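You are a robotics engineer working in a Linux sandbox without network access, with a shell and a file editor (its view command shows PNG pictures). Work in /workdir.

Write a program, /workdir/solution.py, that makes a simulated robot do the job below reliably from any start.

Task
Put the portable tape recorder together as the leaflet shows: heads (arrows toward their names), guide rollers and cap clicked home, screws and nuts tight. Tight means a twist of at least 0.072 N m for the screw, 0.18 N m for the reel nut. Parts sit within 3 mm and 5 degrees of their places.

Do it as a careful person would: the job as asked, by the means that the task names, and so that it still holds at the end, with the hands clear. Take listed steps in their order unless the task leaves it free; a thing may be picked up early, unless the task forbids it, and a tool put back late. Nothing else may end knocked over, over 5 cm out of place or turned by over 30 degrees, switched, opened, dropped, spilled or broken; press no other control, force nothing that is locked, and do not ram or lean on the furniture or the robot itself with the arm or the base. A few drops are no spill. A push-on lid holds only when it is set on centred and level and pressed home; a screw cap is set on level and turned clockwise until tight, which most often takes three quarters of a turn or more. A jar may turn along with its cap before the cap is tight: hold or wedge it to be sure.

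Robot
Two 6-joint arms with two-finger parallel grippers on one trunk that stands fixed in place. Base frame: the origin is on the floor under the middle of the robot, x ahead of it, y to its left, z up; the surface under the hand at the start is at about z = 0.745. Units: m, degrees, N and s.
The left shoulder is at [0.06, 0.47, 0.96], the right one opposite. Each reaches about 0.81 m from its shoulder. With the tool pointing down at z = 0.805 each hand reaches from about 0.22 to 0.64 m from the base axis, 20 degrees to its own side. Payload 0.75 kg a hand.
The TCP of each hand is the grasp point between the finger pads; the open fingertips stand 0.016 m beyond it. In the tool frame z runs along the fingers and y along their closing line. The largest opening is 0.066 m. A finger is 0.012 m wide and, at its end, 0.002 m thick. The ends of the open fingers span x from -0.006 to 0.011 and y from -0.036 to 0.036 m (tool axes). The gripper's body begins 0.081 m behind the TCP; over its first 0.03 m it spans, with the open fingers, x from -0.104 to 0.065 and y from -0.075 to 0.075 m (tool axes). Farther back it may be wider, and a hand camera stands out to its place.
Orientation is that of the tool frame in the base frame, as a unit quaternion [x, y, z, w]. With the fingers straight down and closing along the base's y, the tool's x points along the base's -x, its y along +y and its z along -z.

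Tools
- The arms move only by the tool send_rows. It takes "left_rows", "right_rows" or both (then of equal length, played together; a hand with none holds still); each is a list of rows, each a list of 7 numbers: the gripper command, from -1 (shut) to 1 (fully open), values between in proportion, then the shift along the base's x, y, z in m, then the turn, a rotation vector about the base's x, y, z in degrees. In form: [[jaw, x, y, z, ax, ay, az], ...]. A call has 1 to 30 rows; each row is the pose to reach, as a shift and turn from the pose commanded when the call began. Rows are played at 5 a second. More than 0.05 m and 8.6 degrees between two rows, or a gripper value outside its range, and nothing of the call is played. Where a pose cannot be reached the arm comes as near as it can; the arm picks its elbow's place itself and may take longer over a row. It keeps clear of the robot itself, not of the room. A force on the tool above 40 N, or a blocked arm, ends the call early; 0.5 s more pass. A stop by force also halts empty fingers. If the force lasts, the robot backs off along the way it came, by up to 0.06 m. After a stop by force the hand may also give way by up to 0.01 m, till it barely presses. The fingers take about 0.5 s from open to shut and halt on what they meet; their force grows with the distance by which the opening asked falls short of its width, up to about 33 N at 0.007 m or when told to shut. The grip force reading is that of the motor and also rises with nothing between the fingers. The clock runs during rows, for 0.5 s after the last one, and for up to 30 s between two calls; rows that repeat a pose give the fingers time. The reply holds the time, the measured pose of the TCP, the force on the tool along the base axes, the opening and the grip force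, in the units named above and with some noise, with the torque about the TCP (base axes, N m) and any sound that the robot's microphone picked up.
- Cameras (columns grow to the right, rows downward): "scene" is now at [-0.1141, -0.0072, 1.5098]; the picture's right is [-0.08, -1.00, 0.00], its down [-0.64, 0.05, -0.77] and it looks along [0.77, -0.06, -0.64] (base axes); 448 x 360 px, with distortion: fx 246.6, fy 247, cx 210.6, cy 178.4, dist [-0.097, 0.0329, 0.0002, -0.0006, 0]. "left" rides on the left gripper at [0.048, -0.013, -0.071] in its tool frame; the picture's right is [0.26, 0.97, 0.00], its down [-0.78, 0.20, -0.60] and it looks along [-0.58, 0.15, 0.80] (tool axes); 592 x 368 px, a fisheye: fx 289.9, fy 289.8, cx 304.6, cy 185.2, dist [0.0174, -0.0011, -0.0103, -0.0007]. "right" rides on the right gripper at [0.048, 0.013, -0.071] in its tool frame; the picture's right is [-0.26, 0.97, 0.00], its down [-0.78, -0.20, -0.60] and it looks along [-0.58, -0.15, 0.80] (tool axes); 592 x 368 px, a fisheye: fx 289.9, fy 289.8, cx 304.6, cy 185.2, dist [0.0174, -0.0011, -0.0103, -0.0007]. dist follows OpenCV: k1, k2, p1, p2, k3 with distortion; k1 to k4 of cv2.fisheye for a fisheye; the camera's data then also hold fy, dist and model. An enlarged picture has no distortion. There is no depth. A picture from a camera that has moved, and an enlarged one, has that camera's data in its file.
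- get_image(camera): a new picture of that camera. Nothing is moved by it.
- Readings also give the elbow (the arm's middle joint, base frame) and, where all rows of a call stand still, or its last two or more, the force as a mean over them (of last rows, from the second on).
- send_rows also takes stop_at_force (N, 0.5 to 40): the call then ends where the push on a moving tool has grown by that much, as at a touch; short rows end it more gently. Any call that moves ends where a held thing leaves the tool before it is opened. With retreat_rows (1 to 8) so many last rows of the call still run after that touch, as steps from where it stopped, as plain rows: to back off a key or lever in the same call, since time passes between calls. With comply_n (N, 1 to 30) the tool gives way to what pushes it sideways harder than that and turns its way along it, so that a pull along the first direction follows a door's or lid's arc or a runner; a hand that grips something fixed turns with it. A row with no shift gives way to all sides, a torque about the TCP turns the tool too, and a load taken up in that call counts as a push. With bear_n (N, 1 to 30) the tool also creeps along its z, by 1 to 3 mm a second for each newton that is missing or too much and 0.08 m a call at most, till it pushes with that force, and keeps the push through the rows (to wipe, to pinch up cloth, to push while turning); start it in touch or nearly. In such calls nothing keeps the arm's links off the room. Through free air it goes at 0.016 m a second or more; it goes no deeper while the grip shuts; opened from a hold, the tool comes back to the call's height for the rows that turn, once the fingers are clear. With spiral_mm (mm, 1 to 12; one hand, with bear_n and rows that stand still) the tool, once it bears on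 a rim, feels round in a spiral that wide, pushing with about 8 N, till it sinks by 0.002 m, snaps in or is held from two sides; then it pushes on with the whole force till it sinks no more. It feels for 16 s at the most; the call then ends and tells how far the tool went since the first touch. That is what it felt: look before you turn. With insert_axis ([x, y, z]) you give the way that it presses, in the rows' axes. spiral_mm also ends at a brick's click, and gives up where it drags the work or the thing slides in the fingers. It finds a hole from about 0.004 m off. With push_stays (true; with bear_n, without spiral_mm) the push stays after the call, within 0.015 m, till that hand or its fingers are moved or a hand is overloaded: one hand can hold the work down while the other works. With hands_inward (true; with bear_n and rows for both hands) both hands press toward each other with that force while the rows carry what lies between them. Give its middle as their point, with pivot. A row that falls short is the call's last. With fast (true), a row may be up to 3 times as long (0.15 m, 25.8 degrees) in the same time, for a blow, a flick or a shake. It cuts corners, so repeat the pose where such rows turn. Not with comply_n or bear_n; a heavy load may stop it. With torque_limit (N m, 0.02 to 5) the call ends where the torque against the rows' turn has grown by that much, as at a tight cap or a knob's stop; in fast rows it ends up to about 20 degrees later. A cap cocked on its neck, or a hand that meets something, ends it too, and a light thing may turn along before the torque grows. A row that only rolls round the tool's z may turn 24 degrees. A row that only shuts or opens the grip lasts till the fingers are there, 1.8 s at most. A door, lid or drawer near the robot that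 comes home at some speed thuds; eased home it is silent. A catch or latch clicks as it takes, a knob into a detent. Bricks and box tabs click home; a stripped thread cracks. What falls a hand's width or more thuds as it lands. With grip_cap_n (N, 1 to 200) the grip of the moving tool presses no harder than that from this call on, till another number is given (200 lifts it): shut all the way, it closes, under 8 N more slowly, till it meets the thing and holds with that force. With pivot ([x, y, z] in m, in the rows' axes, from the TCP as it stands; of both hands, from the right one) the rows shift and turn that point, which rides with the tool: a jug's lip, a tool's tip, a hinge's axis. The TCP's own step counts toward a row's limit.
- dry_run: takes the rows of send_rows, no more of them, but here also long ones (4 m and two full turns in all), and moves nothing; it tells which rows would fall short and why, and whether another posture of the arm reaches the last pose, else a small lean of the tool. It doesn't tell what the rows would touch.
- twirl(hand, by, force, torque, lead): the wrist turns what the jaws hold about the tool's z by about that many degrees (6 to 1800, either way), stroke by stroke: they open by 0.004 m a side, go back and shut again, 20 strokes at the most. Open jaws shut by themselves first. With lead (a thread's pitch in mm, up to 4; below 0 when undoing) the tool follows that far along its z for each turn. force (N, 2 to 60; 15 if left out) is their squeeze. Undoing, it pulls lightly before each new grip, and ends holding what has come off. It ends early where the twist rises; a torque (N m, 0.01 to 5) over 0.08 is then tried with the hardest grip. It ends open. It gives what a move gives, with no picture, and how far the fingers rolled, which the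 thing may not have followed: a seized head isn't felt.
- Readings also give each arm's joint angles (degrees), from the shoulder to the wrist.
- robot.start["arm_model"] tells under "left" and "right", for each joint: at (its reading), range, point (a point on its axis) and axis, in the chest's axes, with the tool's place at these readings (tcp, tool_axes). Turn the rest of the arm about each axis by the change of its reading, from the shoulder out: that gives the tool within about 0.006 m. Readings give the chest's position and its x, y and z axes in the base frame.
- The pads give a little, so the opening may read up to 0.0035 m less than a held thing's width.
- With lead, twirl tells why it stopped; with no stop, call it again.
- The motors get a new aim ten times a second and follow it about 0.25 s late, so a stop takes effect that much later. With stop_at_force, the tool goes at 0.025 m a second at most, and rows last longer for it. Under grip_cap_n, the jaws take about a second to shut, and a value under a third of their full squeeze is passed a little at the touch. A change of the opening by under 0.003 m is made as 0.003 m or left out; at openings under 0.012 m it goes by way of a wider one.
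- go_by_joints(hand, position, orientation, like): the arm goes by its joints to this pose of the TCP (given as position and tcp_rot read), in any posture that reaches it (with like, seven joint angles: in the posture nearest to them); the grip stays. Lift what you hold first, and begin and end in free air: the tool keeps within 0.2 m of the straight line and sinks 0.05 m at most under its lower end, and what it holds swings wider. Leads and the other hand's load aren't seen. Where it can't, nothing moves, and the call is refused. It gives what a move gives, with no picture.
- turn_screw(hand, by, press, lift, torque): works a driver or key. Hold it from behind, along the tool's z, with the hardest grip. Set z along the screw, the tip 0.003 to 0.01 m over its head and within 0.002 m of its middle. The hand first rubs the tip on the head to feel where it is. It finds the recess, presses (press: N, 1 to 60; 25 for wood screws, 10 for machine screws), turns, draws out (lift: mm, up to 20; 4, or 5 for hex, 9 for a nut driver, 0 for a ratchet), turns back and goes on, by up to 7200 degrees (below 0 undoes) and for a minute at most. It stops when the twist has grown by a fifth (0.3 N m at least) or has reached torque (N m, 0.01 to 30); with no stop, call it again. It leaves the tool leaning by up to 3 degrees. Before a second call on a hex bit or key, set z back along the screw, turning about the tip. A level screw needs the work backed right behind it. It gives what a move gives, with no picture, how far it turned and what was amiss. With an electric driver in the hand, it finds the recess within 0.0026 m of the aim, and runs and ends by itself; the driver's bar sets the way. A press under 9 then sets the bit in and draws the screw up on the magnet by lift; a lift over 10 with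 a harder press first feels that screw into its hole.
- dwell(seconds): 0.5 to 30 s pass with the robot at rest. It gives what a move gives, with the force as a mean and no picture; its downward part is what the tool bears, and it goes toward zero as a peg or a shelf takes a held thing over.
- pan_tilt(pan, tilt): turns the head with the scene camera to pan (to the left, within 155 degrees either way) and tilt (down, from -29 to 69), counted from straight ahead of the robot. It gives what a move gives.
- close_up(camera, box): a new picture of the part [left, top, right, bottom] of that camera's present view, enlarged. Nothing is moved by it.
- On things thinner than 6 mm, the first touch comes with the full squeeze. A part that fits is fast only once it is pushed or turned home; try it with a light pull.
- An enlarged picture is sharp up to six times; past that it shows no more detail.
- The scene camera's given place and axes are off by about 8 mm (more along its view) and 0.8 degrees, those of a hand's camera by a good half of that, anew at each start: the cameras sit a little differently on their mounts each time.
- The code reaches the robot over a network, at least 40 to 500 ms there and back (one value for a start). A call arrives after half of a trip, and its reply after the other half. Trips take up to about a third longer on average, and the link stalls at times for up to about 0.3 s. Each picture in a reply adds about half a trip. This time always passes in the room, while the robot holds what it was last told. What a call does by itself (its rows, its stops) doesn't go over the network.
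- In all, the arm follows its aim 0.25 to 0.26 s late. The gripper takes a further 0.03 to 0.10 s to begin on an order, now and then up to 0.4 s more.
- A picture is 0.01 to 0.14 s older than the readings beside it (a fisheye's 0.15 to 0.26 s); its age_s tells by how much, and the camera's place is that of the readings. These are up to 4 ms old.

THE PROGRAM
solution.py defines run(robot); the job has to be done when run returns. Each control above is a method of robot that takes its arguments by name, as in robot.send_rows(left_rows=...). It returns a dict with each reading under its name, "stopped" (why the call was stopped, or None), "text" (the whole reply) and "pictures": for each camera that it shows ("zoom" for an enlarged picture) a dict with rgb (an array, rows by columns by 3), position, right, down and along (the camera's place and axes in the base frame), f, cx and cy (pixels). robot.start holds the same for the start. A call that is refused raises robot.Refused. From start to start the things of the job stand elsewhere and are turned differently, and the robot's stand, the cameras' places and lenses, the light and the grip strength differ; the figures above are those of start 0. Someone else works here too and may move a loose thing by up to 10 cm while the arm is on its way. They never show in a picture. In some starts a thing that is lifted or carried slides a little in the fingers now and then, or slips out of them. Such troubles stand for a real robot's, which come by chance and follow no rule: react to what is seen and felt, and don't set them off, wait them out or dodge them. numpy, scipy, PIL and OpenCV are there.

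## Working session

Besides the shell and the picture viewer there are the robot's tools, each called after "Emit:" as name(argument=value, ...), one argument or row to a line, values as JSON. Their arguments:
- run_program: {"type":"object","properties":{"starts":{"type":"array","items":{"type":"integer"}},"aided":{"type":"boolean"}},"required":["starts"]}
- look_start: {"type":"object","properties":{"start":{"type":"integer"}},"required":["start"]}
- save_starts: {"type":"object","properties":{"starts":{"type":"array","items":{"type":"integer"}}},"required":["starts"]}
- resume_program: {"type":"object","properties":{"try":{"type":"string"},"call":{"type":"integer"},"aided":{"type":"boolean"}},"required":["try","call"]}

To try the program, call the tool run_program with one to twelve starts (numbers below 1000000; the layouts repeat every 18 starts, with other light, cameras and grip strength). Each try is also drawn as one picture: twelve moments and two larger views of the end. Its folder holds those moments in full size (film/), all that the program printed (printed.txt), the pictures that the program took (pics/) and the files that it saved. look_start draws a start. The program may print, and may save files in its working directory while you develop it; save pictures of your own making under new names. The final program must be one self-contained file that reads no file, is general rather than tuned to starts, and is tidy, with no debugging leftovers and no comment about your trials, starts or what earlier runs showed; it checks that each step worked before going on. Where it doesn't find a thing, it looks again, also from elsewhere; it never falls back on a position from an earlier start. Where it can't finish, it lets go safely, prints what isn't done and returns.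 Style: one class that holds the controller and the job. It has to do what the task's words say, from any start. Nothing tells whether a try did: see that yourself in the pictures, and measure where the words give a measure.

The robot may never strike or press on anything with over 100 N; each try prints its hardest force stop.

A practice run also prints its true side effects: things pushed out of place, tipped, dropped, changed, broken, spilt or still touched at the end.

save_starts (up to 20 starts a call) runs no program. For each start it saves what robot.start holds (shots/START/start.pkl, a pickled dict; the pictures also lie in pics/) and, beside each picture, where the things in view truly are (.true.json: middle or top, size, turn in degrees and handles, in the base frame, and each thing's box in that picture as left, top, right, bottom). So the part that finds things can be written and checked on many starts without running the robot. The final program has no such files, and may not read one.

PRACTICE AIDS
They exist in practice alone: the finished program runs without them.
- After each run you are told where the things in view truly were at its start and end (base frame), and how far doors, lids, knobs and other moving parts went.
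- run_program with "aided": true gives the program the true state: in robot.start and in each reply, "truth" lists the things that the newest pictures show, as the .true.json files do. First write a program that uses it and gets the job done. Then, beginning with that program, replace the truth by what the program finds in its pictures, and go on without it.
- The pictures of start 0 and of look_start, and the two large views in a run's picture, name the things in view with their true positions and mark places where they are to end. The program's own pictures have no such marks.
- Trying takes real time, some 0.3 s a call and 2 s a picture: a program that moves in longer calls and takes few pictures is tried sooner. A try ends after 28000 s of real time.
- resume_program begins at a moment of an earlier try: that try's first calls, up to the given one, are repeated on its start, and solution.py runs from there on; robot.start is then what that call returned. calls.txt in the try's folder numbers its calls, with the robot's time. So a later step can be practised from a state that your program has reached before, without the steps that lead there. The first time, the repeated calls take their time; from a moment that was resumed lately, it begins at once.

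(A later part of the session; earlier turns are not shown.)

```bash
cd /workdir; cat dev/src/b_shapes.py
```

```text
# ---------------------------------------------------------------- shapes
# A shape is a list of pieces. A piece has edges to look for (rows of two ends, the normals of the two faces that meet
# there, and whether the edge is sharp), or it is a convex lump that hides things, or a painted patch.

def piece(points, edges=np.zeros((0, 13)), planes=None, paint=None, facing=None):
    return [SimpleNamespace(points=points, edges=edges, planes=planes, paint=paint, facing=facing)]


def disc(radius, x=0, y=0, corners=24):
    angle = np.arange(corners) * 2 * np.pi / corners
    return np.c_[x + radius * np.cos(angle), y + radius * np.sin(angle)]


def oblong(x0, x1, y0, y1):
    return np.array([[x0, y0], [x1, y0], [x1, y1], [x0, y1]], float)


def level(outline, z):
    return np.c_[outline, np.full(len(outline), float(z))] * MM


def lump(points, paint=None):
    return piece(points, planes=np.unique(ConvexHull(points).equations.round(6), axis=0), paint=paint)


def core(radius, z0, z1, paint=None, x=0, y=0):
    """The inside of a turned body: it hides and is painted, but has no edges of its own."""
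    ring = disc(radius - 0.1, x, y, 32 if radius > 20 else 16)
    return lump(np.vstack([level(ring, z0), level(ring, z1)]), paint)


def mark(outline, z, paint=None):
    """A closed line on a face that looks up."""
    ring = level(outline, z)
    up = np.tile((0., 0., 1.), (len(ring), 1))
    return piece(ring, np.c_[ring, np.roll(ring, -1, 0), up, up, up[:, 2]], paint=paint, facing=up[0])


def loft(low, high, paint=None, rims=(True, True), creases=True):
    """The convex body between two level rings of corners that run anticlockwise."""
    next_low, next_high, one = np.roll(low, -1, 0), np.roll(high, -1, 0), np.ones((len(low), 1))
    side = unit(np.cross(next_low - low, high - low))
    before = np.roll(side, 1, 0)
    edges = [np.c_[low, high, side, before, creases & ((side * before).sum(1) < 0.8)]]
    if rims[0]:
        edges.append(np.c_[low, next_low, side, one * (0, 0, -1), one * creases])
    if rims[1]:
        edges.append(np.c_[high, next_high, side, one * (0, 0, 1), one * creases])
    body = lump(np.vstack([low, high]), paint)
    body[0].edges = np.vstack(edges)
    return body


def prism(outline, z0, z1, paint=None, **options):
    return loft(level(outline, z0), level(outline, z1), paint, **options)


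def lathe(profile, x=0, y=0):
    """The edges of a turned surface. Its profile (radius, z) has the material on its left; its ends are not edges."""
    profile = np.array(profile, float)
    corners = int(np.clip(12 * np.sqrt(profile[:, 0].max()), 20, 96))
    angle, one = (np.arange(corners) + 0.5) * 2 * np.pi / corners, np.ones((corners, 1))
    steps = unit(np.diff(profile, axis=0))
    faces = [np.c_[dz * np.cos(angle), dz * np.sin(angle), -dr * one] for dr, dz in steps]
    rings = [level(disc(radius, x, y, corners), z) for radius, z in profile]
    edges = [np.c_[rings[i], np.roll(rings[i], -1, 0), faces[i - 1], faces[i], one] for i in range(1, len(steps))]
    edges += [np.c_[rings[i], rings[i + 1], faces[i], np.roll(faces[i], 1, 0), 0 * one]
              for i in range(len(steps)) if steps[i, 1] > 0.1]
    return piece(np.vstack(rings), np.vstack(edges))


def placed(shape, pose):
    axes, moved = pose[:3, :3], []
    for old in shape:
        edges, planes = old.edges, old.planes
        edges = np.c_[carry(pose, edges[:, :3]), carry(pose, edges[:, 3:6]),
                      edges[:, 6:9] @ axes.T, edges[:, 9:12] @ axes.T, edges[:, 12]]
        if planes is not None:
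            normals = planes[:, :3] @ axes.T
            planes = np.c_[normals, planes[:, 3] - normals @ pose[:3, 3]]
        moved += piece(carry(pose, old.points), edges, planes, old.paint, None if old.facing is None else axes @ old.facing)
    return moved


def lumps(shape):
    return [each for each in shape if each.planes is not None]


def corners_of(shape):
    return np.vstack([each.points for each in lumps(shape)])


def barrel(radius, z0, z1):
    return [(0, z0), (radius - 0.8, z0), (radius, z0 + 0.8), (radius, z1 - 0.8), (radius - 0.8, z1)]


def bore(radius, top):
    return [(radius + 0.8, top), (radius, top - 0.8), (radius, top - 5)]


def pin(radius, z0, z1, x, y):
    return (lathe([(radius, z0), (radius, z1 - 1), (radius - 1, z1), (0, z1)], x, y)
            + core(radius, z0, z1 - 0.9, None, x, y))


def head_shape(paint):
    half = np.array([(1.5, -8.8), (4, -8.5), (6.4, -7.6), (8.3, -6), (9, -3.3), (9, 8.8)])
    body = prism(np.r_[half, half[::-1] * (-1, 1)], 0, 18, paint) + prism(oblong(-2, 2, -9, -8), 5.2, 13.2)
    peg = lathe([(0, -7.8), (2, -7.8), (3.87, -6.1), (3.87, 0)]) + core(3.87, -6.2, 0, "white") + core(2, -7.7, -6, "white")
    return body + peg + mark([(0, -7.3), (5, 1.8), (-5, 1.8)], 18.6, "red")


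def cover_shape():
    holes = mark(disc(3.15, -64), 34) + mark(disc(3.15, 64), 34)
    walls = prism(oblong(-75, -72, -16.5, 16.5), 0, 34, "dark") + prism(oblong(72, 75, -16.5, 16.5), 0, 34, "dark")
    for wall in walls:
        wall.edges = wall.edges[np.minimum(wall.edges[:, 2], wall.edges[:, 5]) < 30 * MM]
    top = prism(oblong(-75, 75, -16.5, 16.5), 31, 34, "dark", rims=(False, True))
    back = prism(oblong(-75, 75, 14, 16.5), 0, 31, "dark", rims=(True, False))
    return top + walls + back + holes


def reel_shape():
    shape = lathe([(9, 11)] + bore(4.3, 11)) + core(63.5, 9.8, 10.1, "steel") + core(22, 0.1, 10)
    for z in (1.3, 11):
        shape += lathe([(55, z - 1.3), (63.5, z - 1.3), (63.5, z), (55, z)])
    outer, inner = np.radians(np.linspace(15.75, 104.25, 12)), np.radians(np.linspace(91.5, 28.5, 8))
    window = mark(np.r_[np.c_[np.cos(outer), np.sin(outer)] * 55, np.c_[np.cos(inner), np.sin(inner)] * 21.2], 11, "gap")
    return shape + [each for angle in (0, 120, 240) for each in placed(window, turn("z", angle))]


def guide_shape():
    profile = barrel(12.5, 0, 18)
    profile[3:3] = [(12.5, 2.1), (10.4, 2.8), (10.4, 15.2), (12.5, 15.9)]
    return (lathe(profile + bore(3.2, 18))
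            + core(12.5, 0.9, 2, "white") + core(10.4, 1, 17, "white") + core(12.5, 16, 17.1, "white"))


def screw_shape():
    return (lathe([(0, 0), (1.65, 0), (2.5, 0.85), (2.5, 15), (4.5, 15), (4.5, 19.5), (4, 20), (0, 20)])
            + core(2.5, 0.3, 15, "steel") + core(4.5, 15, 19.6, "steel"))


def pinch_roller_shape():
    return (lathe(barrel(14, 2, 14) + [(8.3, 14), (7.5, 13.2)]) + lathe(barrel(7.5, 13, 16)[2:] + bore(3.3, 16))
            + core(14, 2.5, 13.3, "dark") + core(7.5, 0, 15.1) + mark(disc(7.5), 15.2, "gold") + mark(disc(3.3), 15.2, "dark"))


def recorder_shape():
    """In the recorder's frame: the middle of the deck, x to the right and y to the back."""
    shape = mark(oblong(-148, 148, -103, 103), 0, "deck")
    shape += lump(np.vstack([level(oblong(-150, 150, -105, 105), z) for z in (-69.5, -2.5)]
                            + [level(oblong(-148, 148, -103, 103), 0)]), "dark")
    shape += lump(np.vstack([level(oblong(-50, 115, -117, -105), z) for z in (-46, -22)]))
    shape += prism(oblong(-89, 53, -73, -47), 0, 8, "dark")
    for side in (-1, 1):
        shape += lathe([(3.9, 0), (3.9, 23.5), (0, 23.5)], 72 * side, 42) + core(3.9, 0, 23.4, None, 72 * side, 42)
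        shape += pin(2.6, 23.5, 36.5, 72 * side, 42) + pin(2.92, 0, 17.3, 126 * side, -50)
        shape += mark(disc(2.87, 140.4 * side, 95), 0) + mark(disc(2.87, 140.4 * side, -95), 0)
    shape += pin(2.92, 0, 22, 85, -57) + pin(2.92, 0, 24, 85, -81)
    for x in (-52, -18, 16):
        shape += mark(disc(4.07, x, -60), 8)
    for x in (-82, 46):
        shape += lathe([(6.5, 8), (6.5, 30.7), (0, 30.7)], x, -60) + core(6.5, 8, 30.6, None, x, -60)
        shape += mark(disc(2.45, x, -60), 30.7)
    shape += lump(np.vstack([level(oblong(-70, 34, -93, -81), z) for z in (-1, 0.05)]))
    for x0, x1 in ((-69, -35), (-35, -1.4), (-1.4, 33)):
        shape += mark(oblong(x0, x1, -91.6, -82.1), 0)
    return shape


def finger_rings(gap, side, z, margin=0.0):
    """A finger's cross-section (mm) at a height z of the tool frame; its tip is at z = 16."""
    back = 16 - z
    inner, outer = gap / 2 + 0.094 * back - margin, gap / 2 + 1.57 + 0.443 * back + margin
    return oblong(-2.08 - 0.358 * back - margin, 7.9 + 0.19 * back + margin, *sorted((side * inner, side * outer)))


def fingers_shape(gap, length=38, margin=0.0):
    return [each for side in (-1, 1) for each in loft(
        level(finger_rings(gap, side, 16 - length, margin), 16 - length),
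        level(finger_rings(gap, side, 16, margin), 16 + margin), rims=(False, True), creases=False)]


def hand_points(gap):
    """Points all over the hand in the tool frame: those near the fingertips, and the rest."""
    def rim(ring, z, count):
        return np.vstack([level(np.linspace(a, b, count, endpoint=False), z) for a, b in zip(ring, np.roll(ring, -1, 0))])

    tips = [rim(finger_rings(gap, side, z), z, 2 + (z < 10)) for side in (-1, 1) for z in (16, 12, 8, 3, -3, -10)]
    rest = [rim(finger_rings(gap, side, z), z, 3) for side in (-1, 1) for z in (-20, -32, -44, -56)]
    rest += [rim(oblong(-20, 20, -75, 75), z, 8) for z in (-81, -100)]
    rest += [rim(oblong(46, 65, -22, 22), z, 3) for z in (-73, -92)]
    rest += [rim(oblong(x - 10, x, -22, 22), z, 3) for x, z in ((-95, -96), (-75, -104), (-55, -113), (-104, -117))]
    rest += [rim(oblong(-32, 32, -32, 32), z, 2) for z in (-130, -170, -210)]
    return np.vstack(tips), np.vstack(rest)


# ---------------------------------------------------------------- parts
# A part's frame lies on its axis, with z up as it is fitted. The fingers take it across `width` at the height `grip`
# and may reach `room` past that. It leads with its end at `lead`, and is the same after a turn by `period`.

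def kind(shape, width=0, grip=0, room=6, bite=9, period=10, lead=0, rests=((0, 0),), perches=(), usual=1, sides=(0,),
         offset=0, scale=None):
    corners = corners_of(shape)
    middle = np.array([0, 0, (corners[:, 2].min() + corners[:, 2].max()) / 2])

    def lying(tilt, side):
        pose = turn("y", tilt) @ turn("z", side) @ frame(origin=-middle)
        return frame(origin=(0, 0, -carry(pose, corners)[:, 2].min())) @ pose

    radius = np.linalg.norm(corners - middle, axis=1).max()
    holds = np.array([turn("z", side) @ shift(0, offset, grip) @ turn("z", flip) for side in sides for flip in (0, 180)])
    return SimpleNamespace(shape=shape, width=width, room=room, bite=bite, period=period, lead=lead, holds=holds,
                           rests=[lying(*each) for each in rests], perches=[lying(*each) for each in perches], usual=usual,
                           middle=middle, radius=radius, scale=scale or radius / MM)


UPRIGHT, LYING, INVERTED = (0, 0), (90, 0), (180, 0)
HEAD = dict(width=18, grip=8.5, room=7, bite=2, period=360, lead=-8, rests=(LYING, (90, 180), (90, -90), INVERTED),
            perches=((90, 90), (116, 0), (116, 180)), usual=2, sides=(0, 90))
KINDS = {
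    "erase head": kind(head_shape("dark"), **HEAD),
    "record head": kind(head_shape("silver"), **HEAD),
    "playback head": kind(head_shape("gold"), **HEAD),
    "head cover": kind(cover_shape(), 33, 32, period=360, scale=35),
    "screw": kind(screw_shape(), 9, 17.5, 3.3, rests=((81, 0),), perches=(INVERTED,), scale=7),
    "capstan sleeve": kind(lathe(barrel(7, 0, 20) + bore(3.3, 20)) + core(7, 0.5, 19.1, "gold")
                           + mark(disc(3.3), 19.2, "dark"), 14, 14, perches=(LYING,)),
    "pinch roller": kind(pinch_roller_shape(), 28, 9, perches=(LYING,)),
    "roller cap": kind(lathe(barrel(9, 0, 12) + [(0, 12)]) + core(9, 0.5, 11.3, "blue"), 18, 8, perches=(LYING, INVERTED)),
    "guide roller": kind(guide_shape(), 25, 14, 7, perches=(LYING,)),
    "reel table": kind(lathe(barrel(27, 0, 14) + bore(4.3, 14)) + core(27, 0.5, 13.1, "dark"), 54, 9, 7),
    "empty reel": kind(reel_shape(), 8.5, 9, 7, period=120, sides=(-30,), offset=59.25),
    "reel nut": kind(lathe([(0, 5), (13.1, 5), (13.1, 15)] + bore(3.3, 15)) + core(13.1, 5, 14.8, "red")
                     + core(7, 0, 5, "red"), 26.5, 10.5, 7, perches=(LYING, INVERTED)),
}
CLUTTER = {
    "block": kind(prism(oblong(-100, 100, -18, 18), 0, 10, "gold"), period=180, scale=35),
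    "screwdriver": kind(placed(lathe([(3, -115), (3, -10), (12, -10), (16, 50), (15, 85), (0, 90)]) + core(3, -115, -10, "steel")
                               + core(14, -10, 15, "red") + core(16, 15, 75, "dark") + core(15, 75, 90, "red"), turn("y", 90)),
                        period=360, scale=30),
}
RECORDER = kind(recorder_shape(), period=360, scale=120)


def seat(name, x, y, z, mouth, rest=0, task="set"):
    """A part's place in the recorder's frame, the height at which it meets its pin or hole, and how far above its
    place it stops until it is pressed or screwed home."""
    return SimpleNamespace(name=name, pose=shift(x, y, z), mouth=mouth, rest=rest, task=task)


LEAFLET = [
    seat("erase head", -52, -60, 8, 8, 5, "click"), seat("record head", -18, -60, 8, 8, 5, "click"),
    seat("playback head", 16, -60, 8, 8, 5, "click"), seat("head cover", -18, -60, 0, 31),
    seat("screw", -82, -60, 19, 34, 10.5, "screw"), seat("screw", 46, -60, 19, 34, 10.5, "screw"),
    seat("capstan sleeve", 85, -57, 0, 22), seat("pinch roller", 85, -81, 0, 24),
    seat("roller cap", 85, -81, 16, 24, 4, "click"),
    seat("guide roller", -126, -50, 0, 17.3, 5, "click"), seat("guide roller", 126, -50, 0, 17.3, 5, "click"),
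    seat("reel table", -72, 42, 0, 36.5), seat("reel table", 72, 42, 0, 36.5),
    seat("empty reel", -72, 42, 14, 36.5), seat("empty reel", 72, 42, 14, 36.5),
    seat("reel nut", -72, 42, 25, 36.5, 5.5, "screw"), seat("reel nut", 72, 42, 25, 36.5, 5.5, "screw"),
]
```

```bash
cd /workdir; cat dev/src/c_vision.py
```

```text
# ---------------------------------------------------------------- fitting shapes to edges
# A view is a pinhole picture with the camera's pose, and with screens: shapes in the world that hide things from it.

def make_view(picture, pose, screens=()):
    return SimpleNamespace(rgb=picture["rgb"], f=picture["f"], centre=np.array([picture["cx"], picture["cy"]]),
                           size=np.array(picture["rgb"].shape[1::-1]), pose=pose, screens=list(screens), maps={})


def camera_pose(picture):
    u, _, v = np.linalg.svd(np.array([picture["right"], picture["down"], picture["along"]], float).T)
    return frame(u @ v, picture["position"])


def project(view, points):
    """Pixels of points in the camera's frame."""
    return points[..., :2] / np.maximum(points[..., 2:], 1e-3) * view.f + view.centre


def pixels(view, points):
    """Pixels of points in the world."""
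    return project(view, carry(inv(view.pose), points))


def ground(view, pixel, height):
    """Where the rays through pixels meet a level plane."""
    flat = (np.asarray(pixel, float) - view.centre) / view.f
    ray = np.concatenate([flat, np.ones_like(flat[..., :1])], -1) @ view.pose[:3, :3].T
    return view.pose[:3, 3] + ray * (height - view.pose[2, 3]) / np.minimum(ray[..., 2:], -1e-3)


def hidden(points, eye, shape):
    gone, rays = np.zeros(len(points), bool), points - eye
    length = np.linalg.norm(rays, axis=1)
    for body in lumps(shape):
        middle = body.points.mean(0)
        miss = (middle - eye) @ (middle - eye) - (rays @ (middle - eye) / length) ** 2
        near = np.flatnonzero(~gone & (miss < ((body.points - middle) ** 2).sum(1).max()))
        if len(near):
            rate = rays[near] @ body.planes[:, :3].T
            share = -(body.planes[:, 3] + 1.5e-4 + body.planes[:, :3] @ eye) / np.where(abs(rate) < 1e-12, 1e-12, rate)
            gone[near] = np.where(rate < 0, share, 0).max(1) < np.where(rate >= 0, share, 1).min(1).clip(max=1)
    return gone


def outline(view, shape, pose, step=5, most=500):
    """Evenly spaced points on a shape's visible edges and their directions, in the shape's frame."""
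    edges, local = np.vstack([each.edges for each in shape]), inv(view.pose) @ pose
    eye = inv(local)[:3, 3]
    first, second = (((eye - edges[:, :3]) * edges[:, i:i + 3]).sum(1) > 0 for i in (6, 9))
    edges = edges[np.where(edges[:, 12] > 0, first | second, first != second)]
    run = edges[:, 3:6] - edges[:, :3]
    cuts = np.ceil(np.linalg.norm(run, axis=1) / (4 * MM)).astype(int).clip(1)
    edge = np.repeat(np.arange(len(edges)), cuts)
    run = (run / cuts[:, None])[edge]
    start = edges[edge, :3] + run * (np.arange(len(edge)) - np.repeat(np.cumsum(cuts) - cuts, cuts))[:, None]
    ends = carry(local, start), carry(local, start + run)
    a, b = (project(view, end) for end in ends)
    shown = (np.minimum(ends[0][:, 2], ends[1][:, 2]) > 0.015) & (abs(a + b - view.size) < view.size + 40).all(1)
    length = np.linalg.norm(b - a, axis=1) * shown
    total = np.cumsum(length)
    if length.sum() < step:
        return np.zeros((0, 3)), np.zeros((0, 3))
    step = max(step, total[-1] / most)
    marks = np.arange(step / 2, total[-1], step)
    at = np.searchsorted(total, marks)
    points = start[at] + run[at] * (1 - (total[at] - marks) / length[at])[:, None]
    seen = (abs(2 * project(view, carry(local, points)) - view.size) < view.size - 8).all(1)
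    seen[seen] = ~hidden(points[seen], eye, shape)
    seen[seen] = ~hidden(carry(pose, points[seen]), view.pose[:3, 3], view.screens)
    return points[seen], unit(run[at][seen])


def tones(view):
    if "tones" not in view.maps:
        view.maps["tones"] = cv2.GaussianBlur(np.sqrt(view.rgb.astype(np.float32) + 6) * 12, (0, 0), 0.8)
    return view.maps["tones"]


def across(view, local, points, directions):
    """The pixels of edge points and the edges' normals in the picture."""
    spots = project(view, carry(local, points))
    along = unit(project(view, carry(local, points + 1e-4 * directions)) - spots)
    return spots, np.c_[-along[:, 1], along[:, 0]]


def slopes(view, local, points, normals):
    """How far (px) each point moves along its normal for a step of the shape."""
    seen = carry(local, points)
    gain = np.c_[normals, -(normals * seen[:, :2]).sum(1) / seen[:, 2]] * (view.f / seen[:, 2:]) @ local[:3, :3]
    return np.c_[gain, np.cross(points, gain)]


def probe(view, spots, normals, reach):
    """The strongest edges along each normal: their offsets (px) and strengths (0 to 1)."""
    steps, along, profiles = np.arange(-reach - 2, reach + 3, dtype=np.float32), normals[:, ::-1] * (1, -1), []
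    for aside in (-2, 0, 2):
        grid = ((spots + aside * along)[:, None] + steps[:, None] * normals[:, None]).astype(np.float32)
        profiles.append(cv2.remap(tones(view), grid, None, cv2.INTER_LINEAR, borderMode=cv2.BORDER_REPLICATE))
    mean = sum(profiles) / 3
    rise = np.sqrt(((mean[:, 2:] - mean[:, :-2]) ** 2).mean(2)) / 2
    skew = np.sqrt(((profiles[2] - profiles[0])[:, 2:-2] ** 2).mean(2)) / 4
    before, here, after = rise[:, :-2], rise[:, 1:-1], rise[:, 2:]
    offsets = steps[2:-2] + (0.5 * (before - after) / np.minimum(before - 2 * here + after, -1e-6)).clip(-1, 1)
    strength = np.maximum(here - 1.5 * skew - 0.4, 0) * ((here > before) & (here >= after))
    best = np.argsort(-strength, 1)[:, :6]
    return np.take_along_axis(offsets, best, 1), np.take_along_axis(strength / (strength + 2), best, 1)


def refine(view, shape, pose, prior, trust, reaches):
    """Pulls a shape's edges onto the picture's. Its score is the share of them that the picture bears out."""
    for reach in reaches:
        points, directions = outline(view, shape, pose, 4)
        if len(points) < 8:
            return SimpleNamespace(pose=pose, score=0.0, information=np.zeros((6, 6)), points=0)
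        local = inv(view.pose) @ pose
        spots, normals = across(view, local, points, directions)
        offsets, strength = probe(view, spots, normals, reach)
        gain, step, home = slopes(view, local, points, normals), np.zeros(6), apart(pose, prior)
        rows = np.arange(len(points))
        for blur in np.geomspace(reach * 0.6, max(reach * 0.15, 0.8), 7):
            miss = offsets - (gain @ step)[:, None]
            likely = strength * np.exp(-0.5 * (miss / blur) ** 2)
            best = likely.argmax(1)
            weight = likely[rows, best] / (likely[rows, best] + 0.15) / max(blur, 1.5) ** 2 / 2
            information = gain.T @ (gain * weight[:, None])
            step = step + np.linalg.solve(information + trust, gain.T @ (weight * miss[rows, best]) + trust @ (home - step))
        pose = nudged(pose, step)
    support = np.minimum(strength / 0.4, 1) * np.exp(-0.5 * ((offsets - (gain @ step)[:, None]) / 1.3) ** 2)
    return SimpleNamespace(pose=pose, score=support.max(1).mean(), information=information, points=len(points))


def edge_distances(view):
    """For eight directions, each half-size pixel's distance (px) from the nearest edge of that direction."""
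    if "distances" not in view.maps:
        small = cv2.resize(tones(view), None, fx=0.5, fy=0.5, interpolation=cv2.INTER_AREA)
        gx, gy = cv2.Sobel(small, cv2.CV_32F, 1, 0), cv2.Sobel(small, cv2.CV_32F, 0, 1)
        channel = (gx * gx + gy * gy).argmax(2)[..., None]
        gx, gy = (np.take_along_axis(g, channel, 2)[..., 0] for g in (gx, gy))
        edges = cv2.Canny((gx * 4).astype(np.int16), (gy * 4).astype(np.int16), 45, 90, L2gradient=True) > 0
        sector = np.arctan2(gy, gx) * 8 / np.pi
        view.maps["distances"] = 2 * np.stack([
            cv2.distanceTransform(np.uint8(~edges | (abs(wrapped(sector - k, 8)) > 0.9)), cv2.DIST_L2, 3).clip(max=999)
            for k in range(8)])
    return view.maps["distances"]


def seek(view, shape, pose, covariance, keep):
    """A few likely poses around a guess, by a random search that matches the directions of edges."""
    points, directions = outline(view, shape, pose, 4, 160)
    if len(points) < 8:
        return []
    local, distances, chance = inv(view.pose) @ pose, edge_distances(view), np.random.default_rng(0)
    spots, normals = across(view, local, points, directions)
    sector = np.round(np.arctan2(normals[:, 1], normals[:, 0]) * 8 / np.pi).astype(int) % 8
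    root = np.linalg.cholesky(covariance + 1e-14 * np.eye(6))
    gain = np.vstack([slopes(view, local, points, np.tile(axis, (len(points), 1))) @ root for axis in np.eye(2)])
    sway, modes = np.linalg.eigh(gain.T @ gain / len(points))
    root, sway = root @ modes, np.sqrt(np.maximum(sway, 1e-9))

    def misfit(draws, cap):
        steps = draws @ root.T
        axes = local[:3, :3] @ Rotation.from_rotvec(steps[:, 3:]).as_matrix()
        moved = points.astype(np.float32) @ axes.transpose(0, 2, 1).astype(np.float32)
        cell = ((project(view, moved + carry(local, steps[:, None, :3])) + 0.5) / 2).astype(np.int32)
        inside = cell.clip(0, (distances.shape[2] - 1, distances.shape[1] - 1))
        miss = np.minimum(distances[sector, inside[..., 1], inside[..., 0]] / cap, 1)
        return np.where((cell == inside).all(2), miss, 0.8).mean(1) + 0.004 * (draws ** 2).sum(1)

    cap = np.clip(sway.max() / 2, 3, max(0.3 * np.sqrt(spots.var(0).sum()), 4))
    draws = chance.standard_normal((1000 * keep, 6)) * np.where(sway > 0.7 * cap, 1.3, 0.4)
    for count in (24, 10, keep):
        best = []
        for draw in draws[np.argsort(misfit(draws, cap))[:400]]:
            if len(best) < count and all(np.linalg.norm((draw - other) * sway) > 0.7 * cap for other in best):
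                best.append(draw)
        jog = chance.standard_normal((60 * len(best), 6)) * np.minimum(0.3 * cap / sway, 0.7)
        jog[::60] = 0
        draws, cap = np.repeat(best, 60, 0) + jog, max(0.6 * cap, 3)
    return [nudged(pose, root @ draw) for draw in best]


def fit(view, shape, guess, covariance, keep=4):
    """The pose of a shape near a guess whose uncertainty is given in the shape's own frame."""
    trust = np.linalg.inv(covariance + 1e-12 * np.eye(6))
    starts = [guess] + (seek(view, shape, guess, covariance, keep) if keep else [])
    trials = [refine(view, shape, start, guess, trust, (9, 4)) for start in starts]
    steps = [apart(guess, trial.pose) for trial in trials]
    best = np.argmax([trial.score - 0.004 * step @ trust @ step for trial, step in zip(trials, steps)])
    return refine(view, shape, trials[best].pose, guess, trust, (4, 3))


# ---------------------------------------------------------------- finding things by their colours

def sigmoid(x):
    return 0.5 + 0.5 * np.tanh(x / 2)


def tints(view):
    """Each pixel's lightness, redness and blueness, on a log scale."""
    logs = np.log(cv2.GaussianBlur(view.rgb.astype(np.float32), (0, 0), 1) + 6)
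    return np.dstack([logs.mean(2), logs[..., 0] - logs[..., 1], logs[..., 2] - logs[..., 1]])


def mat_tint(view):
    """The tint of the green mat, which all other colours are measured against; None if too little of it shows."""
    tint = tints(view)[::4, ::4].reshape(-1, 3)
    green = (tint[:, 1] < -0.02) & (tint[:, 2] < 0.08) & (tint[:, 1] + tint[:, 2] < -0.15) & (tint[:, 0] > 3.7)
    return np.median(tint[green], 0) if green.mean() > 0.1 else None


def silhouette(view, shape, margin=0):
    """The pixels that a shape in the world covers."""
    mask = np.zeros(view.size[::-1], np.uint8)
    for body in lumps(shape):
        points = carry(inv(view.pose), body.points)
        if points[:, 2].max() > 0.01:
            points[:, 2] = points[:, 2].clip(0.01)
            cv2.fillConvexPoly(mask, cv2.convexHull(np.int32(project(view, points))), 1)
    return cv2.dilate(mask, np.ones((2 * margin + 1,) * 2, np.uint8)) > 0


def add_paints(view, mat, deck=None):
    """Gives the view a map (0 to 1) of how well each pixel agrees with each paint, and a mask of what is not bare
    ground. The ground is the mat and, where a mask of it is given, the deck."""
    tint = tints(view) - mat.astype(np.float32)
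    near = np.float32((np.hypot(tint[..., 1], tint[..., 2]) < 0.07) & (abs(tint[..., 0]) < 0.6))[..., None]
    small = cv2.GaussianBlur(cv2.resize(np.dstack([tint * near, near]), None, fx=1 / 8, fy=1 / 8, interpolation=cv2.INTER_AREA), (0, 0), 6)
    tint -= cv2.resize(small[..., :3] / (small[..., 3:] + 0.03), tuple(view.size))
    light, red, blue = np.moveaxis(tint, 2, 0)
    green = np.exp(-(np.hypot(red, blue) / 0.08) ** 2)
    bare = np.minimum(green, sigmoid((0.35 - light) / 0.08) * sigmoid((light + 1.1) / 0.1))
    if deck is not None and deck.any():
        away = (tint[deck] - np.median(tint[deck], 0)) / (0.2, 0.06, 0.06)
        bare[deck] = green[deck] = np.exp(-(away ** 2).sum(1))
    rough = sigmoid((cv2.GaussianBlur(abs(light - cv2.GaussianBlur(light, (0, 0), 2)), (0, 0), 1.5) - 0.05) / 0.01)
    grey = np.exp(-(np.hypot(red - 0.15, blue - 0.17) / 0.22) ** 4) * (1 - bare)
    dim, bright = sigmoid((-0.3 - light) / 0.12), sigmoid((light - 0.3) / 0.1)
    yellow = sigmoid((red - blue - 0.3) / 0.06) * sigmoid((-blue - 0.4 * red + 0.05) / 0.06)
    mirror = np.maximum(0.15 + 0.5 * (1 - bare), 0.7 * rough)
    glare = sigmoid((view.rgb[..., 1].astype(np.float32) - 225) / 8)
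    view.paints = {
        "ground": green, "gap": np.maximum(green, 0.5), "white": grey * (0.5 - 0.3 * dim + 0.5 * bright), "deck": grey * (1 - dim),
        "dark": np.maximum(grey * (0.45 + 0.55 * dim) * (1 - 0.7 * bright), 0.6 * dim * green),
        "steel": np.maximum(grey, mirror), "silver": np.maximum(grey * (1 - 0.5 * dim), mirror + 0.15 * green),
        "gold": np.maximum.reduce([yellow, 0.5 * grey * bright, 0.9 * glare]), "red": sigmoid((red - 0.45) / 0.07) * (1 - yellow),
        "blue": sigmoid((blue - red - 0.45) / 0.08)}
    view.stuff = cv2.GaussianBlur(bare * (1 - 0.8 * rough), (0, 0), 1.2) < 0.45
    view.lit_mat = (green > 0.5) & (light > -0.6)
    blank(view, silhouette(view, view.screens))


def blank(view, mask):
    """Takes pixels that are accounted for out of the search."""
    view.stuff = cv2.morphologyEx(np.uint8(view.stuff & ~mask), cv2.MORPH_OPEN, cv2.getStructuringElement(cv2.MORPH_ELLIPSE, (5, 5))) > 0
    for name, paint in view.paints.items():
        paint[mask] = 0.7 if name == "ground" else 0.35


def stencils(view, shape, pose, corner, zoom, size):
    """The masks of a shape's paints in a patch of the picture, and of the bare ground around it."""
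    local, names, labels = inv(view.pose) @ pose, ["ground"], np.zeros((size, size), np.uint8)
    eye = inv(local)[:3, 3]
    bodies = sorted(lumps(shape), key=lambda body: -np.linalg.norm(body.points.mean(0) - eye))
    patches = [each for each in shape if each.facing is not None and each.facing @ (eye - each.points[0]) > 0]
    on_top = [body for body in bodies if patches and body.points[:, 2].min() >= patches[0].points[0, 2] - 1e-6]
    for each in bodies + patches + on_top:
        if each.paint:
            names += [each.paint] * (each.paint not in names)
            spots = np.int32((project(view, carry(local, each.points)) - corner) * zoom * 16)
            cv2.fillPoly(labels, [cv2.convexHull(spots) if each.facing is None else spots], names.index(each.paint), shift=4)
    masks = {name: labels == i for i, name in enumerate(names)}
    masks["ground"] &= cv2.dilate(labels, cv2.getStructuringElement(cv2.MORPH_ELLIPSE, (7, 7))) > 0
    weights = {name: mask.sum() ** 0.7 for name, mask in masks.items() if mask.any()}
    total = sum(weights.values())
    return {name: np.float32(masks[name] * (weight / total / masks[name].sum())) for name, weight in weights.items()}


def match(view, thing, poses, reach):
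    """Slides each of some poses with one middle over the level within reach (m): the best colour score and pose of each."""
    middle = carry(poses[0], thing.middle)
    depth = carry(inv(view.pose), middle)[2]
    zoom = min(18 * depth / (view.f * thing.radius) * max(1, thing.radius / 0.04) ** 0.5, 1)
    half = int(1.35 * thing.radius * view.f / depth * zoom) + 5
    slide = int(np.ceil(reach * view.f / depth * zoom))
    corner, side = pixels(view, middle) - half / zoom, 2 * (half + slide) + 1
    warp = np.c_[zoom * np.eye(2), slide - zoom * corner]
    spectra, found, size = {}, [], (fft.next_fast_len(side, True),) * 2
    for pose in poses:
        total = np.zeros((size[0], size[1] // 2 + 1), np.complex64)
        for name, stencil in stencils(view, thing.shape, pose, corner, zoom, 2 * half + 1).items():
            if name not in spectra:
                spectra[name] = fft.rfft2(cv2.warpAffine(view.paints[name], warp, (side, side), borderValue=0.3) + 1e-4, size)
            total += spectra[name] * fft.rfft2(stencil, size).conj()
        _, best, _, at = cv2.minMaxLoc(fft.irfft2(total, size)[:2 * slide + 1, :2 * slide + 1].copy())
        there = ground(view, pixels(view, middle) + (np.array(at) - slide) / zoom, middle[2])
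        found.append((best, frame(origin=there - middle) @ pose))
    return found


def find(view, thing, rests, place, reach, doubt, keep=0, expected=None):
    """The best account of a thing in one of some rests within reach of a place; doubt is in mm and degrees."""
    found, results = [], []
    for index, rest in enumerate(rests):
        round_view = thing.period < 90 and abs(rest[2, 2]) > 0.9
        yaws = [0] if round_view else np.arange(0, 360 if thing.period < 90 else thing.period, 15 if thing.radius < 0.07 else 6)
        odd = 0.05 * (index >= thing.usual if expected is None else expected[2, :3] @ rest[2, :3] < 0.97) * (thing.period > 90)
        odd += 0.05 * (index >= len(thing.rests))
        found += [(score - odd, odd, pose) for score, pose in match(view, thing, frame(origin=place) @ turn("z", yaws) @ rest, reach)]
    found.sort(key=lambda each: -each[0])
    for score, odd, pose in found:
        if results and (score < max(found[0][0] - 0.15, 0.45) or len(results) > 13):
            break
        if all(np.linalg.norm(apart(pose, other.pose)[3:]) > 0.2 for other in results):
            middle = frame(origin=carry(pose, thing.middle))
            result = fit(view, thing.shape, pose, seen_from(inv(pose) @ middle, spread(*doubt)), keep)
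            result.colour = match(view, thing, [result.pose], 0)[0][0] - odd
            results.append(result)
    return max(results, key=lambda result: result.colour + 0.8 * result.score)


def candidates(view, thing, height, count):
    """Places on a level where a thing's main paint shows: so many that stand out, and each lone blob of a fit size."""
    paint = view.paints[max(lumps(thing.shape), key=lambda body: bool(body.paint) * np.ptp(body.points, axis=0).sum()).paint
                        if thing is not RECORDER else "deck"] * view.stuff
    size = thing.scale * MM * view.f / np.linalg.norm(ground(view, view.size / 2, height) - view.pose[:3, 3])
    zoom = min(6 / size, 1)
    inside, around = (cv2.resize(each, None, fx=zoom, fy=zoom, interpolation=cv2.INTER_AREA) for each in (paint, np.float32(view.stuff)))
    contrast = cv2.GaussianBlur(inside, (0, 0), 0.6 * size * zoom) - 0.8 * cv2.GaussianBlur(around, (0, 0), 1.5 * size * zoom)
    _, blobs, stats, middles = cv2.connectedComponentsWithStats(np.uint8(view.stuff))
    areas, painted = stats[:, cv2.CC_STAT_AREA], np.bincount(blobs.ravel(), paint.ravel())
    spots = list(middles[(areas > 0.5 * size ** 2) & (areas < 8 * size ** 2) & (painted > 0.2 * areas)])
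    for _ in range(count):
        _, peak, _, at = cv2.minMaxLoc(contrast)
        cv2.circle(contrast, at, int(1.5 * size * zoom), 0, -1)
        if peak > 0.03 and all(np.linalg.norm(spot - np.array(at) / zoom) > 0.6 * size for spot in spots):
            spots.append((np.array(at) + 0.5) / zoom)
    return [np.r_[ground(view, spot, height + thing.rests[0][2, 3] + 5 * MM)[:2], height] for spot in spots]


def stitch(tiles, f=1200):
    """One picture from enlargements that a resting camera took."""
    corners = np.array([(np.array([(0, 0), tile["rgb"].shape[1::-1]]) - (tile["cx"], tile["cy"])) * f / tile["f"] for tile in tiles])
    low, size = corners[:, 0].min(0), np.ptp(corners, axis=(0, 1)).astype(int)
    total = np.zeros((size[1], size[0], 4), np.float32)
    for tile, corner in zip(tiles, corners[:, 0]):
        weight = np.minimum.outer(*(np.minimum(np.arange(n), np.arange(n)[::-1]) for n in tile["rgb"].shape[:2]))
        weight = weight.clip(0.01, 20)[..., None]
        layer = np.dstack([tile["rgb"] * weight, weight]).astype(np.float32)
        total += cv2.warpAffine(layer, np.c_[np.eye(2) * f / tile["f"], corner - low], tuple(size))
    return dict(tiles[0], rgb=np.uint8(total[..., :3] / total[..., 3:].clip(1e-6)), f=f, cx=-low[0], cy=-low[1])


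def table_mask(view):
    """The pixels of the table top, with what lies on it."""
    bare = cv2.morphologyEx(np.uint8(view.lit_mat), cv2.MORPH_OPEN, np.ones((9, 9), np.uint8))
    _, labels, stats, _ = cv2.connectedComponentsWithStats(bare)
    areas = stats[1:, cv2.CC_STAT_AREA]
    large = np.isin(labels, 1 + np.flatnonzero(areas > 0.1 * areas.max()))
    hull = cv2.fillConvexPoly(np.zeros_like(bare), cv2.convexHull(cv2.findNonZero(np.uint8(large))), 1)
    return cv2.erode(hull, np.ones((7, 7), np.uint8)) > 0


def find_recorder(view):
    places = candidates(view, RECORDER, TABLE, 3)
    found = [find(view, RECORDER, RECORDER.rests, place, 0.12, (8, 2), 4) for place in places]
    return max(found, key=lambda result: result.colour + result.score, default=None)


def find_things(view, wanted, height, refuted=()):
    """The likeliest poses for a list of kinds' names. Large things and clear cases are settled first, and blanked."""
    things, missing, taken, tried = {**KINDS, **CLUTTER}, list(wanted), [], {}
    large = sorted((name for name in things if things[name].radius > 0.025), key=lambda name: -things[name].radius)
    small = sorted(set(things) - set(large), key=lambda name: (things[name].period, name))
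    rounds = [([name], 1.25) for name in large] + [(large, 0.95)] + [([name], 1.27) for name in small] + [(small, 1.1), (small, 0.85)]
    for names, least in rounds:
        options, thorough = [], least < 1
        _, blobs, stats, _ = cv2.connectedComponentsWithStats(np.uint8(view.stuff))
        for name in (name for name in names if name in missing):
            thing = things[name]
            for place in candidates(view, thing, height, missing.count(name) + 3 * thorough):
                key = (name, thorough, *(place / 0.003).round())
                if key not in tried:
                    rests = thing.rests + thing.perches if thorough else thing.rests[:thing.usual]
                    tried[key] = find(view, thing, rests, place, 0.8 * thing.radius, ((2, 2, 1), (0.4, 0.4, 6)))
                result = tried[key]
                mask = silhouette(view, placed(lumps(thing.shape), result.pose), 3)
                labels, counts = np.unique(blobs[mask & view.stuff], return_counts=True)
                share = counts.sum() / max(stats[labels, cv2.CC_STAT_AREA].sum(), 1)
                doubted = sum(other == name and np.linalg.norm(spot - result.pose[:3, 3]) < thing.radius for other, spot in refuted)
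                result.merit = result.colour + 0.4 * result.score + 0.3 * share - 0.15 * doubted
                options += [(name, result, mask)] * int(result.merit > least)
        for name, result, mask in sorted(options, key=lambda option: -option[1].merit):
            if name in missing and view.stuff[mask].mean() > 0.3:
                missing.remove(name)
                taken.append((name, result))
                view.stuff &= ~silhouette(view, placed(lumps(things[name].shape), result.pose), 11 if name in large else 5)
                blank(view, mask)
    return taken
```

```bash
cd /workdir; cat dev/src/d_plan.py; cat dev/src/f_job.py
```

```text
# ---------------------------------------------------------------- choosing grasps
# A relief is a map of the heights of everything on the table, in cells of a millimetre.

MAP_CORNER, MAP_SIZE = np.array([0.1, -0.75]), (850, 1500)
LEANS, TURNS = np.arange(-140, 141, 5), np.arange(-240, 241, 10)
PAD_MIDDLE, PAD_HALF, FINGERTIP = 2.9, 5, 16


def cells(points):
    return ((points[..., :2] - MAP_CORNER) / MM).astype(np.int32).clip(0, np.array(MAP_SIZE) - 1)


def heights_at(relief, points):
    cell = cells(points)
    return relief[cell[..., 0], cell[..., 1]]


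def reliefs_of(floor, shape):
    """The relief with its things grown by 1, 4 and 12 mm."""
    relief = floor.copy()
    for body in sorted(lumps(shape), key=lambda body: body.points[:, 2].max()):
        cv2.fillConvexPoly(relief, cv2.convexHull(cells(body.points)[:, ::-1].copy()), float(body.points[:, 2].max()))
    return [cv2.dilate(relief, cv2.getStructuringElement(cv2.MORPH_ELLIPSE, (2 * grown + 1,) * 2)) for grown in (1, 4, 12)]


def headroom(relief, poses, points):
    """For each pose, how far (mm) the lowest of some points that ride with it stays above a relief."""
    spots = np.float32(points) @ np.float32(poses[:, :3, :3]).transpose(0, 2, 1) + np.float32(poses[:, None, :3, 3])
    return (spots[..., 2] - heights_at(relief, spots)).min(1) / MM


def tools_for(holds, leans, room):
    """Tool poses that take holds with the middle of the pads, or nearer their lower corner where room (mm) is short."""
    tools = holds @ leaning(0, leans)
    sine, cosine = tools[..., 2, 0], np.maximum(-tools[..., 2, 2], 0.3)
    inset = np.minimum(PAD_HALF, 0.5 * room / np.maximum(abs(sine), 1e-3))
    x, z = PAD_MIDDLE - np.sign(sine) * (PAD_HALF - inset), FINGERTIP - (room - inset * abs(sine)) / cosine
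    tools[..., :3, 3] -= (x[..., None] * tools[..., :3, 0] + z[..., None] * tools[..., :3, 2]) * MM
    return tools


def rise_for(tools, relief, gap):
    """How far (mm) tool poses must be raised for the fingertips to clear a relief."""
    return np.maximum(-headroom(relief, tools, hand_points(gap)[0]), 0)


def tool_costs(hand, tools, reliefs, gap, give=1):
    """How bad tool poses are for an arm, if they may be raised by `give` mm over what stands around; infinite if unfit."""
    flat = tools.reshape(-1, 4, 4)
    costs = ramp(180 - tilt_of(flat), 5, 61) + np.where(abs(flat[:, 2, 1]) < 0.25, 0, np.inf)
    able = np.isfinite(costs)
    costs[able] += strain(hand, flat[able])
    able = np.isfinite(costs)
    flat, body = flat[able], hand_points(gap)[1]
    needed, wished = (rise_for(flat, relief, gap) for relief in reliefs[:2])
    costs[able] += (np.where(needed > give, np.inf, 0.15 * needed) + 0.1 * wished.clip(max=8)
                    + ramp(-headroom(reliefs[1], flat, body) - wished.clip(max=give), -15, -3)
                    + 0.5 * (headroom(reliefs[2], flat, body) < 3))
    return costs.reshape(tools.shape[:-2])


def copies(part, pose):
    """The poses that are the same as one, for a part that is symmetric about its axis."""
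    return pose @ turn("z", np.arange(0, 360, part.period if abs(pose[2, 2]) > 0.9 else 360))


def grasp_costs(part, poses, reliefs, give=1):
    """Costs by pose, hand, hold and lean."""
    tools = tools_for((poses[:, None] @ part.holds)[:, :, None], LEANS, part.room)
    return np.stack([tool_costs(hand, tools, reliefs, part.width + 9, give) for hand in HANDS], 1)


def footprint(part):
    """Points all through a part."""
    points = []
    for body in lumps(part.shape):
        points += [np.linspace(body.points.mean(0), corner, 2 + int(part.radius / 0.008)) for corner in body.points]
    return np.unique((np.vstack(points) / 0.004).round() * 0.004, axis=0)


def parking_poses(part, reliefs, bare):
    """Ways to put a part down on bare spots of the table."""
    space = cv2.distanceTransform(np.uint8(bare & (reliefs[0] < TABLE + MM)), cv2.DIST_L2, 3)[::10, ::10]
    spots = np.stack(np.indices(space.shape), -1) * 10 * MM + MAP_CORNER
    poses = []
    for anchor in ((0.34, 0), (0.42, 0), (0.38, 0.14), (0.38, -0.14), (0.42, 0.3), (0.42, -0.3)):
        merit = np.minimum(space * MM, part.radius + 0.03) - 0.25 * np.linalg.norm(spots - anchor, axis=-1)
        spot = frame(origin=(*spots[np.unravel_index(merit.argmax(), merit.shape)], TABLE))
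        poses += [spot @ turn("z", np.arange(0, 360, 15)) @ rest for rest in part.rests]
    blocked = np.float32(cv2.dilate(np.uint8(~bare), np.ones((13, 13), np.uint8)) | (reliefs[2] > TABLE + MM)) * 2
    return [each[headroom(blocked, each, footprint(part)) > 0] for each in poses]


def first_leg(part, pose, goals, goal_costs, reliefs, bare, barred=()):
    """The first move on the cheapest way from a resting pose to one of the goals, if need be over spots on the table."""
    starts = copies(part, pose)
    give = min(np.ptp(carry(pose, corners_of(part.shape))[:, 2]) / MM / 2 - 1, 9)
    start_costs = grasp_costs(part, starts, reliefs, give)
    for hand, lean in barred:
        start_costs[:, HANDS.index(hand), :, abs(LEANS - lean) < 8] += 3
    ends, end_costs = goals, goal_costs
    if (start_costs.min(0) + goal_costs.min(0)).min() > 3:
        groups = [each for each in parking_poses(part, reliefs, bare) if len(each)]
        spots = np.concatenate(groups or [np.zeros((0, 4, 4))])
        costs = grasp_costs(part, spots, reliefs)
        leaving = np.concatenate([np.broadcast_to(block.min(0), block.shape) if part.period < 90 and abs(each[0, 2, 2]) > 0.9
                                  else block for each, block in zip(groups, np.split(costs, np.cumsum([len(g) for g in groups])))]
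                                 or [costs])
        ends = np.concatenate([goals, spots])
        for _ in range(3):
            onward = (leaving + end_costs.min(0)).min((1, 2, 3)) + 2.5
            end_costs = np.concatenate([goal_costs, costs + onward[:, None, None, None]])
    totals = start_costs.min(0) + end_costs.min(0)
    hand, hold, lean = np.unravel_index(totals.argmin(), totals.shape)
    start, end = (each[:, hand, hold, lean].argmin() for each in (start_costs, end_costs))
    rise = rise_for(tools_for(starts[start] @ part.holds[hold], LEANS[[lean]], part.room), reliefs[1], part.width + 9)[0]
    return SimpleNamespace(cost=totals.min(), rise=min(rise, give), hand=HANDS[hand], hold=part.holds[hold], lean=LEANS[lean],
                           start=starts[start], end=ends[end], last=end < len(goals))


def best_stroke(part, pose, reliefs, penalty, anywhere):
    """The hand, grasp and turn (degrees) that turn a fitted part best, with a penalty for each of the TURNS."""
    costs = grasp_costs(part, pose @ turn("z", np.arange(0, 360, 10)), reliefs)
    back, forth = (np.maximum.accumulate([np.roll(costs, -way * step, 0) for step in range(25)]) for way in (-1, 1))
    totals = np.concatenate([back[:0:-1], forth])[:, :36 if anywhere else 1] + penalty[:, None, None, None, None]
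    by, start, hand, hold, lean = np.unravel_index(totals.argmin(), totals.shape)
    return SimpleNamespace(cost=totals.min(), hand=HANDS[hand], by=TURNS[by],
                           grasp=tools_for(turn("z", 10 * start) @ part.holds[hold], LEANS[lean], part.room))

    # ---- fitting

    def slide(self, hand, tool, goal, rest):
        """Lowers the held part till it is `rest` mm over its goal. Where it catches, it circles under a light push."""
        radii = [1.2, 2.2, 3]
        while (height := self.height_above(hand, goal)) > rest + 1:
            self.follow(hand, line(tool(height), tool(max(height - 5, rest - 3)), 2))
            now = self.height_above(hand, goal)
            if now > max(height - 1.5, rest + 1):
                if not radii:
                    return False
                circle = disc(radii.pop(0), corners=8)
                self.follow(hand, [shift(*spot) @ tool(now - 1) for spot in (*circle / 2, *circle, (0, 0))], pushes=[3] * 17)
        return True

    def press(self, hand, most):
        """Pushes straight down ever harder, till a snap is heard."""
        self.snapped = False
        for push in np.linspace(10, most, 5):
            if self.follow(hand, [self.tool(hand)] * 3, pushes=push - np.array([4, 2, 0])) or self.snapped:
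                break
        self.follow(hand, [self.tool(hand)] * 2)
        return self.snapped

    def swing(self, hand, seat, by, drop=0, push=0):
        """Turns the gripped part about its seat's axis."""
        start, centre = self.tool(hand), (self.recorder() @ seat.pose)[:3, 3]
        shares = np.linspace(0, 1, int(abs(by) / 8) + 3)[1:]
        self.follow(hand, [shift(z=-drop * share) @ swung(start, centre, by * share) for share in shares], pushes=[push] * len(shares))

    def inspect(self, hand, thing):
        """Measures how a part sits on its seat."""
        view = self.look(hand)
        self.sight_recorder(view)
        guess = frame(origin=(*thing.seat.pose[:2, 3], thing.pose[2, 3])) @ turn("z", yaw_of(thing.pose))
        loose = 0.5 if thing.name != "head cover" else 1.5
        found = fit(self.restated(view, thing), thing.kind.shape, self.recorder() @ guess, spread((loose, loose, 2), (2, 2, 5)), 3)
        thing.pose = inv(self.recorder()) @ found.pose
        return found.score

    def height_of(self, thing):
        return (thing.pose - thing.seat.pose)[2, 3] / MM

    def upright(self, thing):
        """The pose in the world that a fitted part has when it stands straight on its seat."""
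        return self.recorder() @ thing.seat.pose @ shift(z=self.height_of(thing)) @ turn("z", yaw_of(thing.pose))

    def insert(self, seat):
        """Fetches a part and slides it onto its seat as far as it goes freely."""
        hand, goal = self.fetch(seat)
        thing = self.held

        def tool(height):
            return shift(z=height) @ self.recorder() @ goal @ inv(thing.pose)

        for _ in range(4):
            self.offer(hand, seat, tool)
            if self.slide(hand, tool, goal, seat.rest):
                break
        else:
            raise Mishap(f"the {seat.name} does not go onto its place")
        thing.done = seat.task == "set"
        if seat.task == "screw":
            self.swing(hand, seat, -50, 1, 4)
        elif seat.task == "click" and thing.kind.period < 360:
            thing.done = self.press(hand, 25)
        self.follow(hand, [self.tool(hand)])
        self.release(hand)
        thing.pose, thing.seat = inv(self.recorder()) @ thing.pose, seat
        self.inspect(hand, thing)
        return thing

    def clasp(self, thing, stroke):
        """Grips a fitted part."""
        hand, wide = stroke.hand, thing.kind.width + 9
        self.travel(hand, shift(z=22) @ self.upright(thing) @ stroke.grasp, wide)
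        self.inspect(hand, thing)
        self.settle(hand, shift(z=8) @ self.upright(thing) @ stroke.grasp, 0.8)
        self.settle(hand, self.upright(thing) @ stroke.grasp, 0.7, 4)
        self.grip(hand, 0)

    def unclasp(self, hand, thing):
        self.grip(hand, thing.kind.width + 9)
        self.glide(hand, line(self.tool(hand), shift(z=22) @ self.tool(hand), 8))
        self.inspect(hand, thing)

    def aim_head(self, thing):
        """Turns a head's arrow toward its name, or as far that way as the hand can; once there, presses it home."""
        left = abs(wrapped(yaw_of(thing.pose) + TURNS))
        stroke = best_stroke(thing.kind, self.upright(thing), self.reliefs(thing), left / 40 + 2 * (left > 7) + abs(TURNS) / 500, False)
        if not np.isfinite(stroke.cost):
            raise Mishap(f"the {thing.name} cannot be turned")
        self.clasp(thing, stroke)
        left = wrapped(yaw_of(thing.pose) + stroke.by)
        by = stroke.by - left * (abs(left) < 12)
        self.swing(stroke.hand, thing.seat, by, 0, 2)
        thing.pose = thing.pose @ turn("z", by)
        if abs(left) < 12 and not thing.done:
            thing.done = self.press(stroke.hand, 26)
            thing.pose[2, 3] -= thing.done * self.height_of(thing) * MM
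        self.unclasp(stroke.hand, thing)

    def push_home(self, thing):
        """Presses on a part from above with the fingertips."""
        gap = 14 if thing.name == "guide roller" else 0
        top = shift(z=corners_of(thing.kind.shape)[:, 2].max() / MM)
        grasps = tools_for((top @ turn("z", np.arange(0, 360, 10)))[:, None], LEANS, 0.01).reshape(-1, 4, 4)
        costs = np.array([tool_costs(hand, shift(z=2) @ self.upright(thing) @ grasps, self.reliefs(), gap) for hand in HANDS])
        hand, grasp = HANDS[costs.min(1).argmin()], grasps[costs.min(0).argmin()]
        self.travel(hand, shift(z=20) @ self.upright(thing) @ grasp, 40)
        self.inspect(hand, thing)
        self.settle(hand, shift(z=4) @ self.upright(thing) @ grasp, 0.8, gap=gap or 1)
        self.follow(hand, line(self.tool(hand), shift(z=-2) @ self.upright(thing) @ grasp, 2))
        thing.done |= self.press(hand, 37)
        thing.pose[2, 3] -= thing.done * self.height_of(thing) * MM
        self.glide(hand, line(self.tool(hand), shift(z=22) @ self.tool(hand), 8))
        self.grip(hand, 40)
        self.inspect(hand, thing)

    def click(self, thing):
        """Sees that a part is clicked home, and a head's arrow points at its name."""
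        head, pressed = thing.kind.period == 360, False
        for _ in range(7):
            askew = abs(wrapped(yaw_of(thing.pose))) if head else 0
            if thing.done and askew < 2.5:
                return
            if askew > (2.5 if thing.done else 10) or head and not (pressed or thing.done):
                self.aim_head(thing)
                pressed = abs(wrapped(yaw_of(thing.pose))) < 10
            else:
                self.push_home(thing)
                pressed = False
        raise Mishap(f"the {thing.name} does not click home")
```

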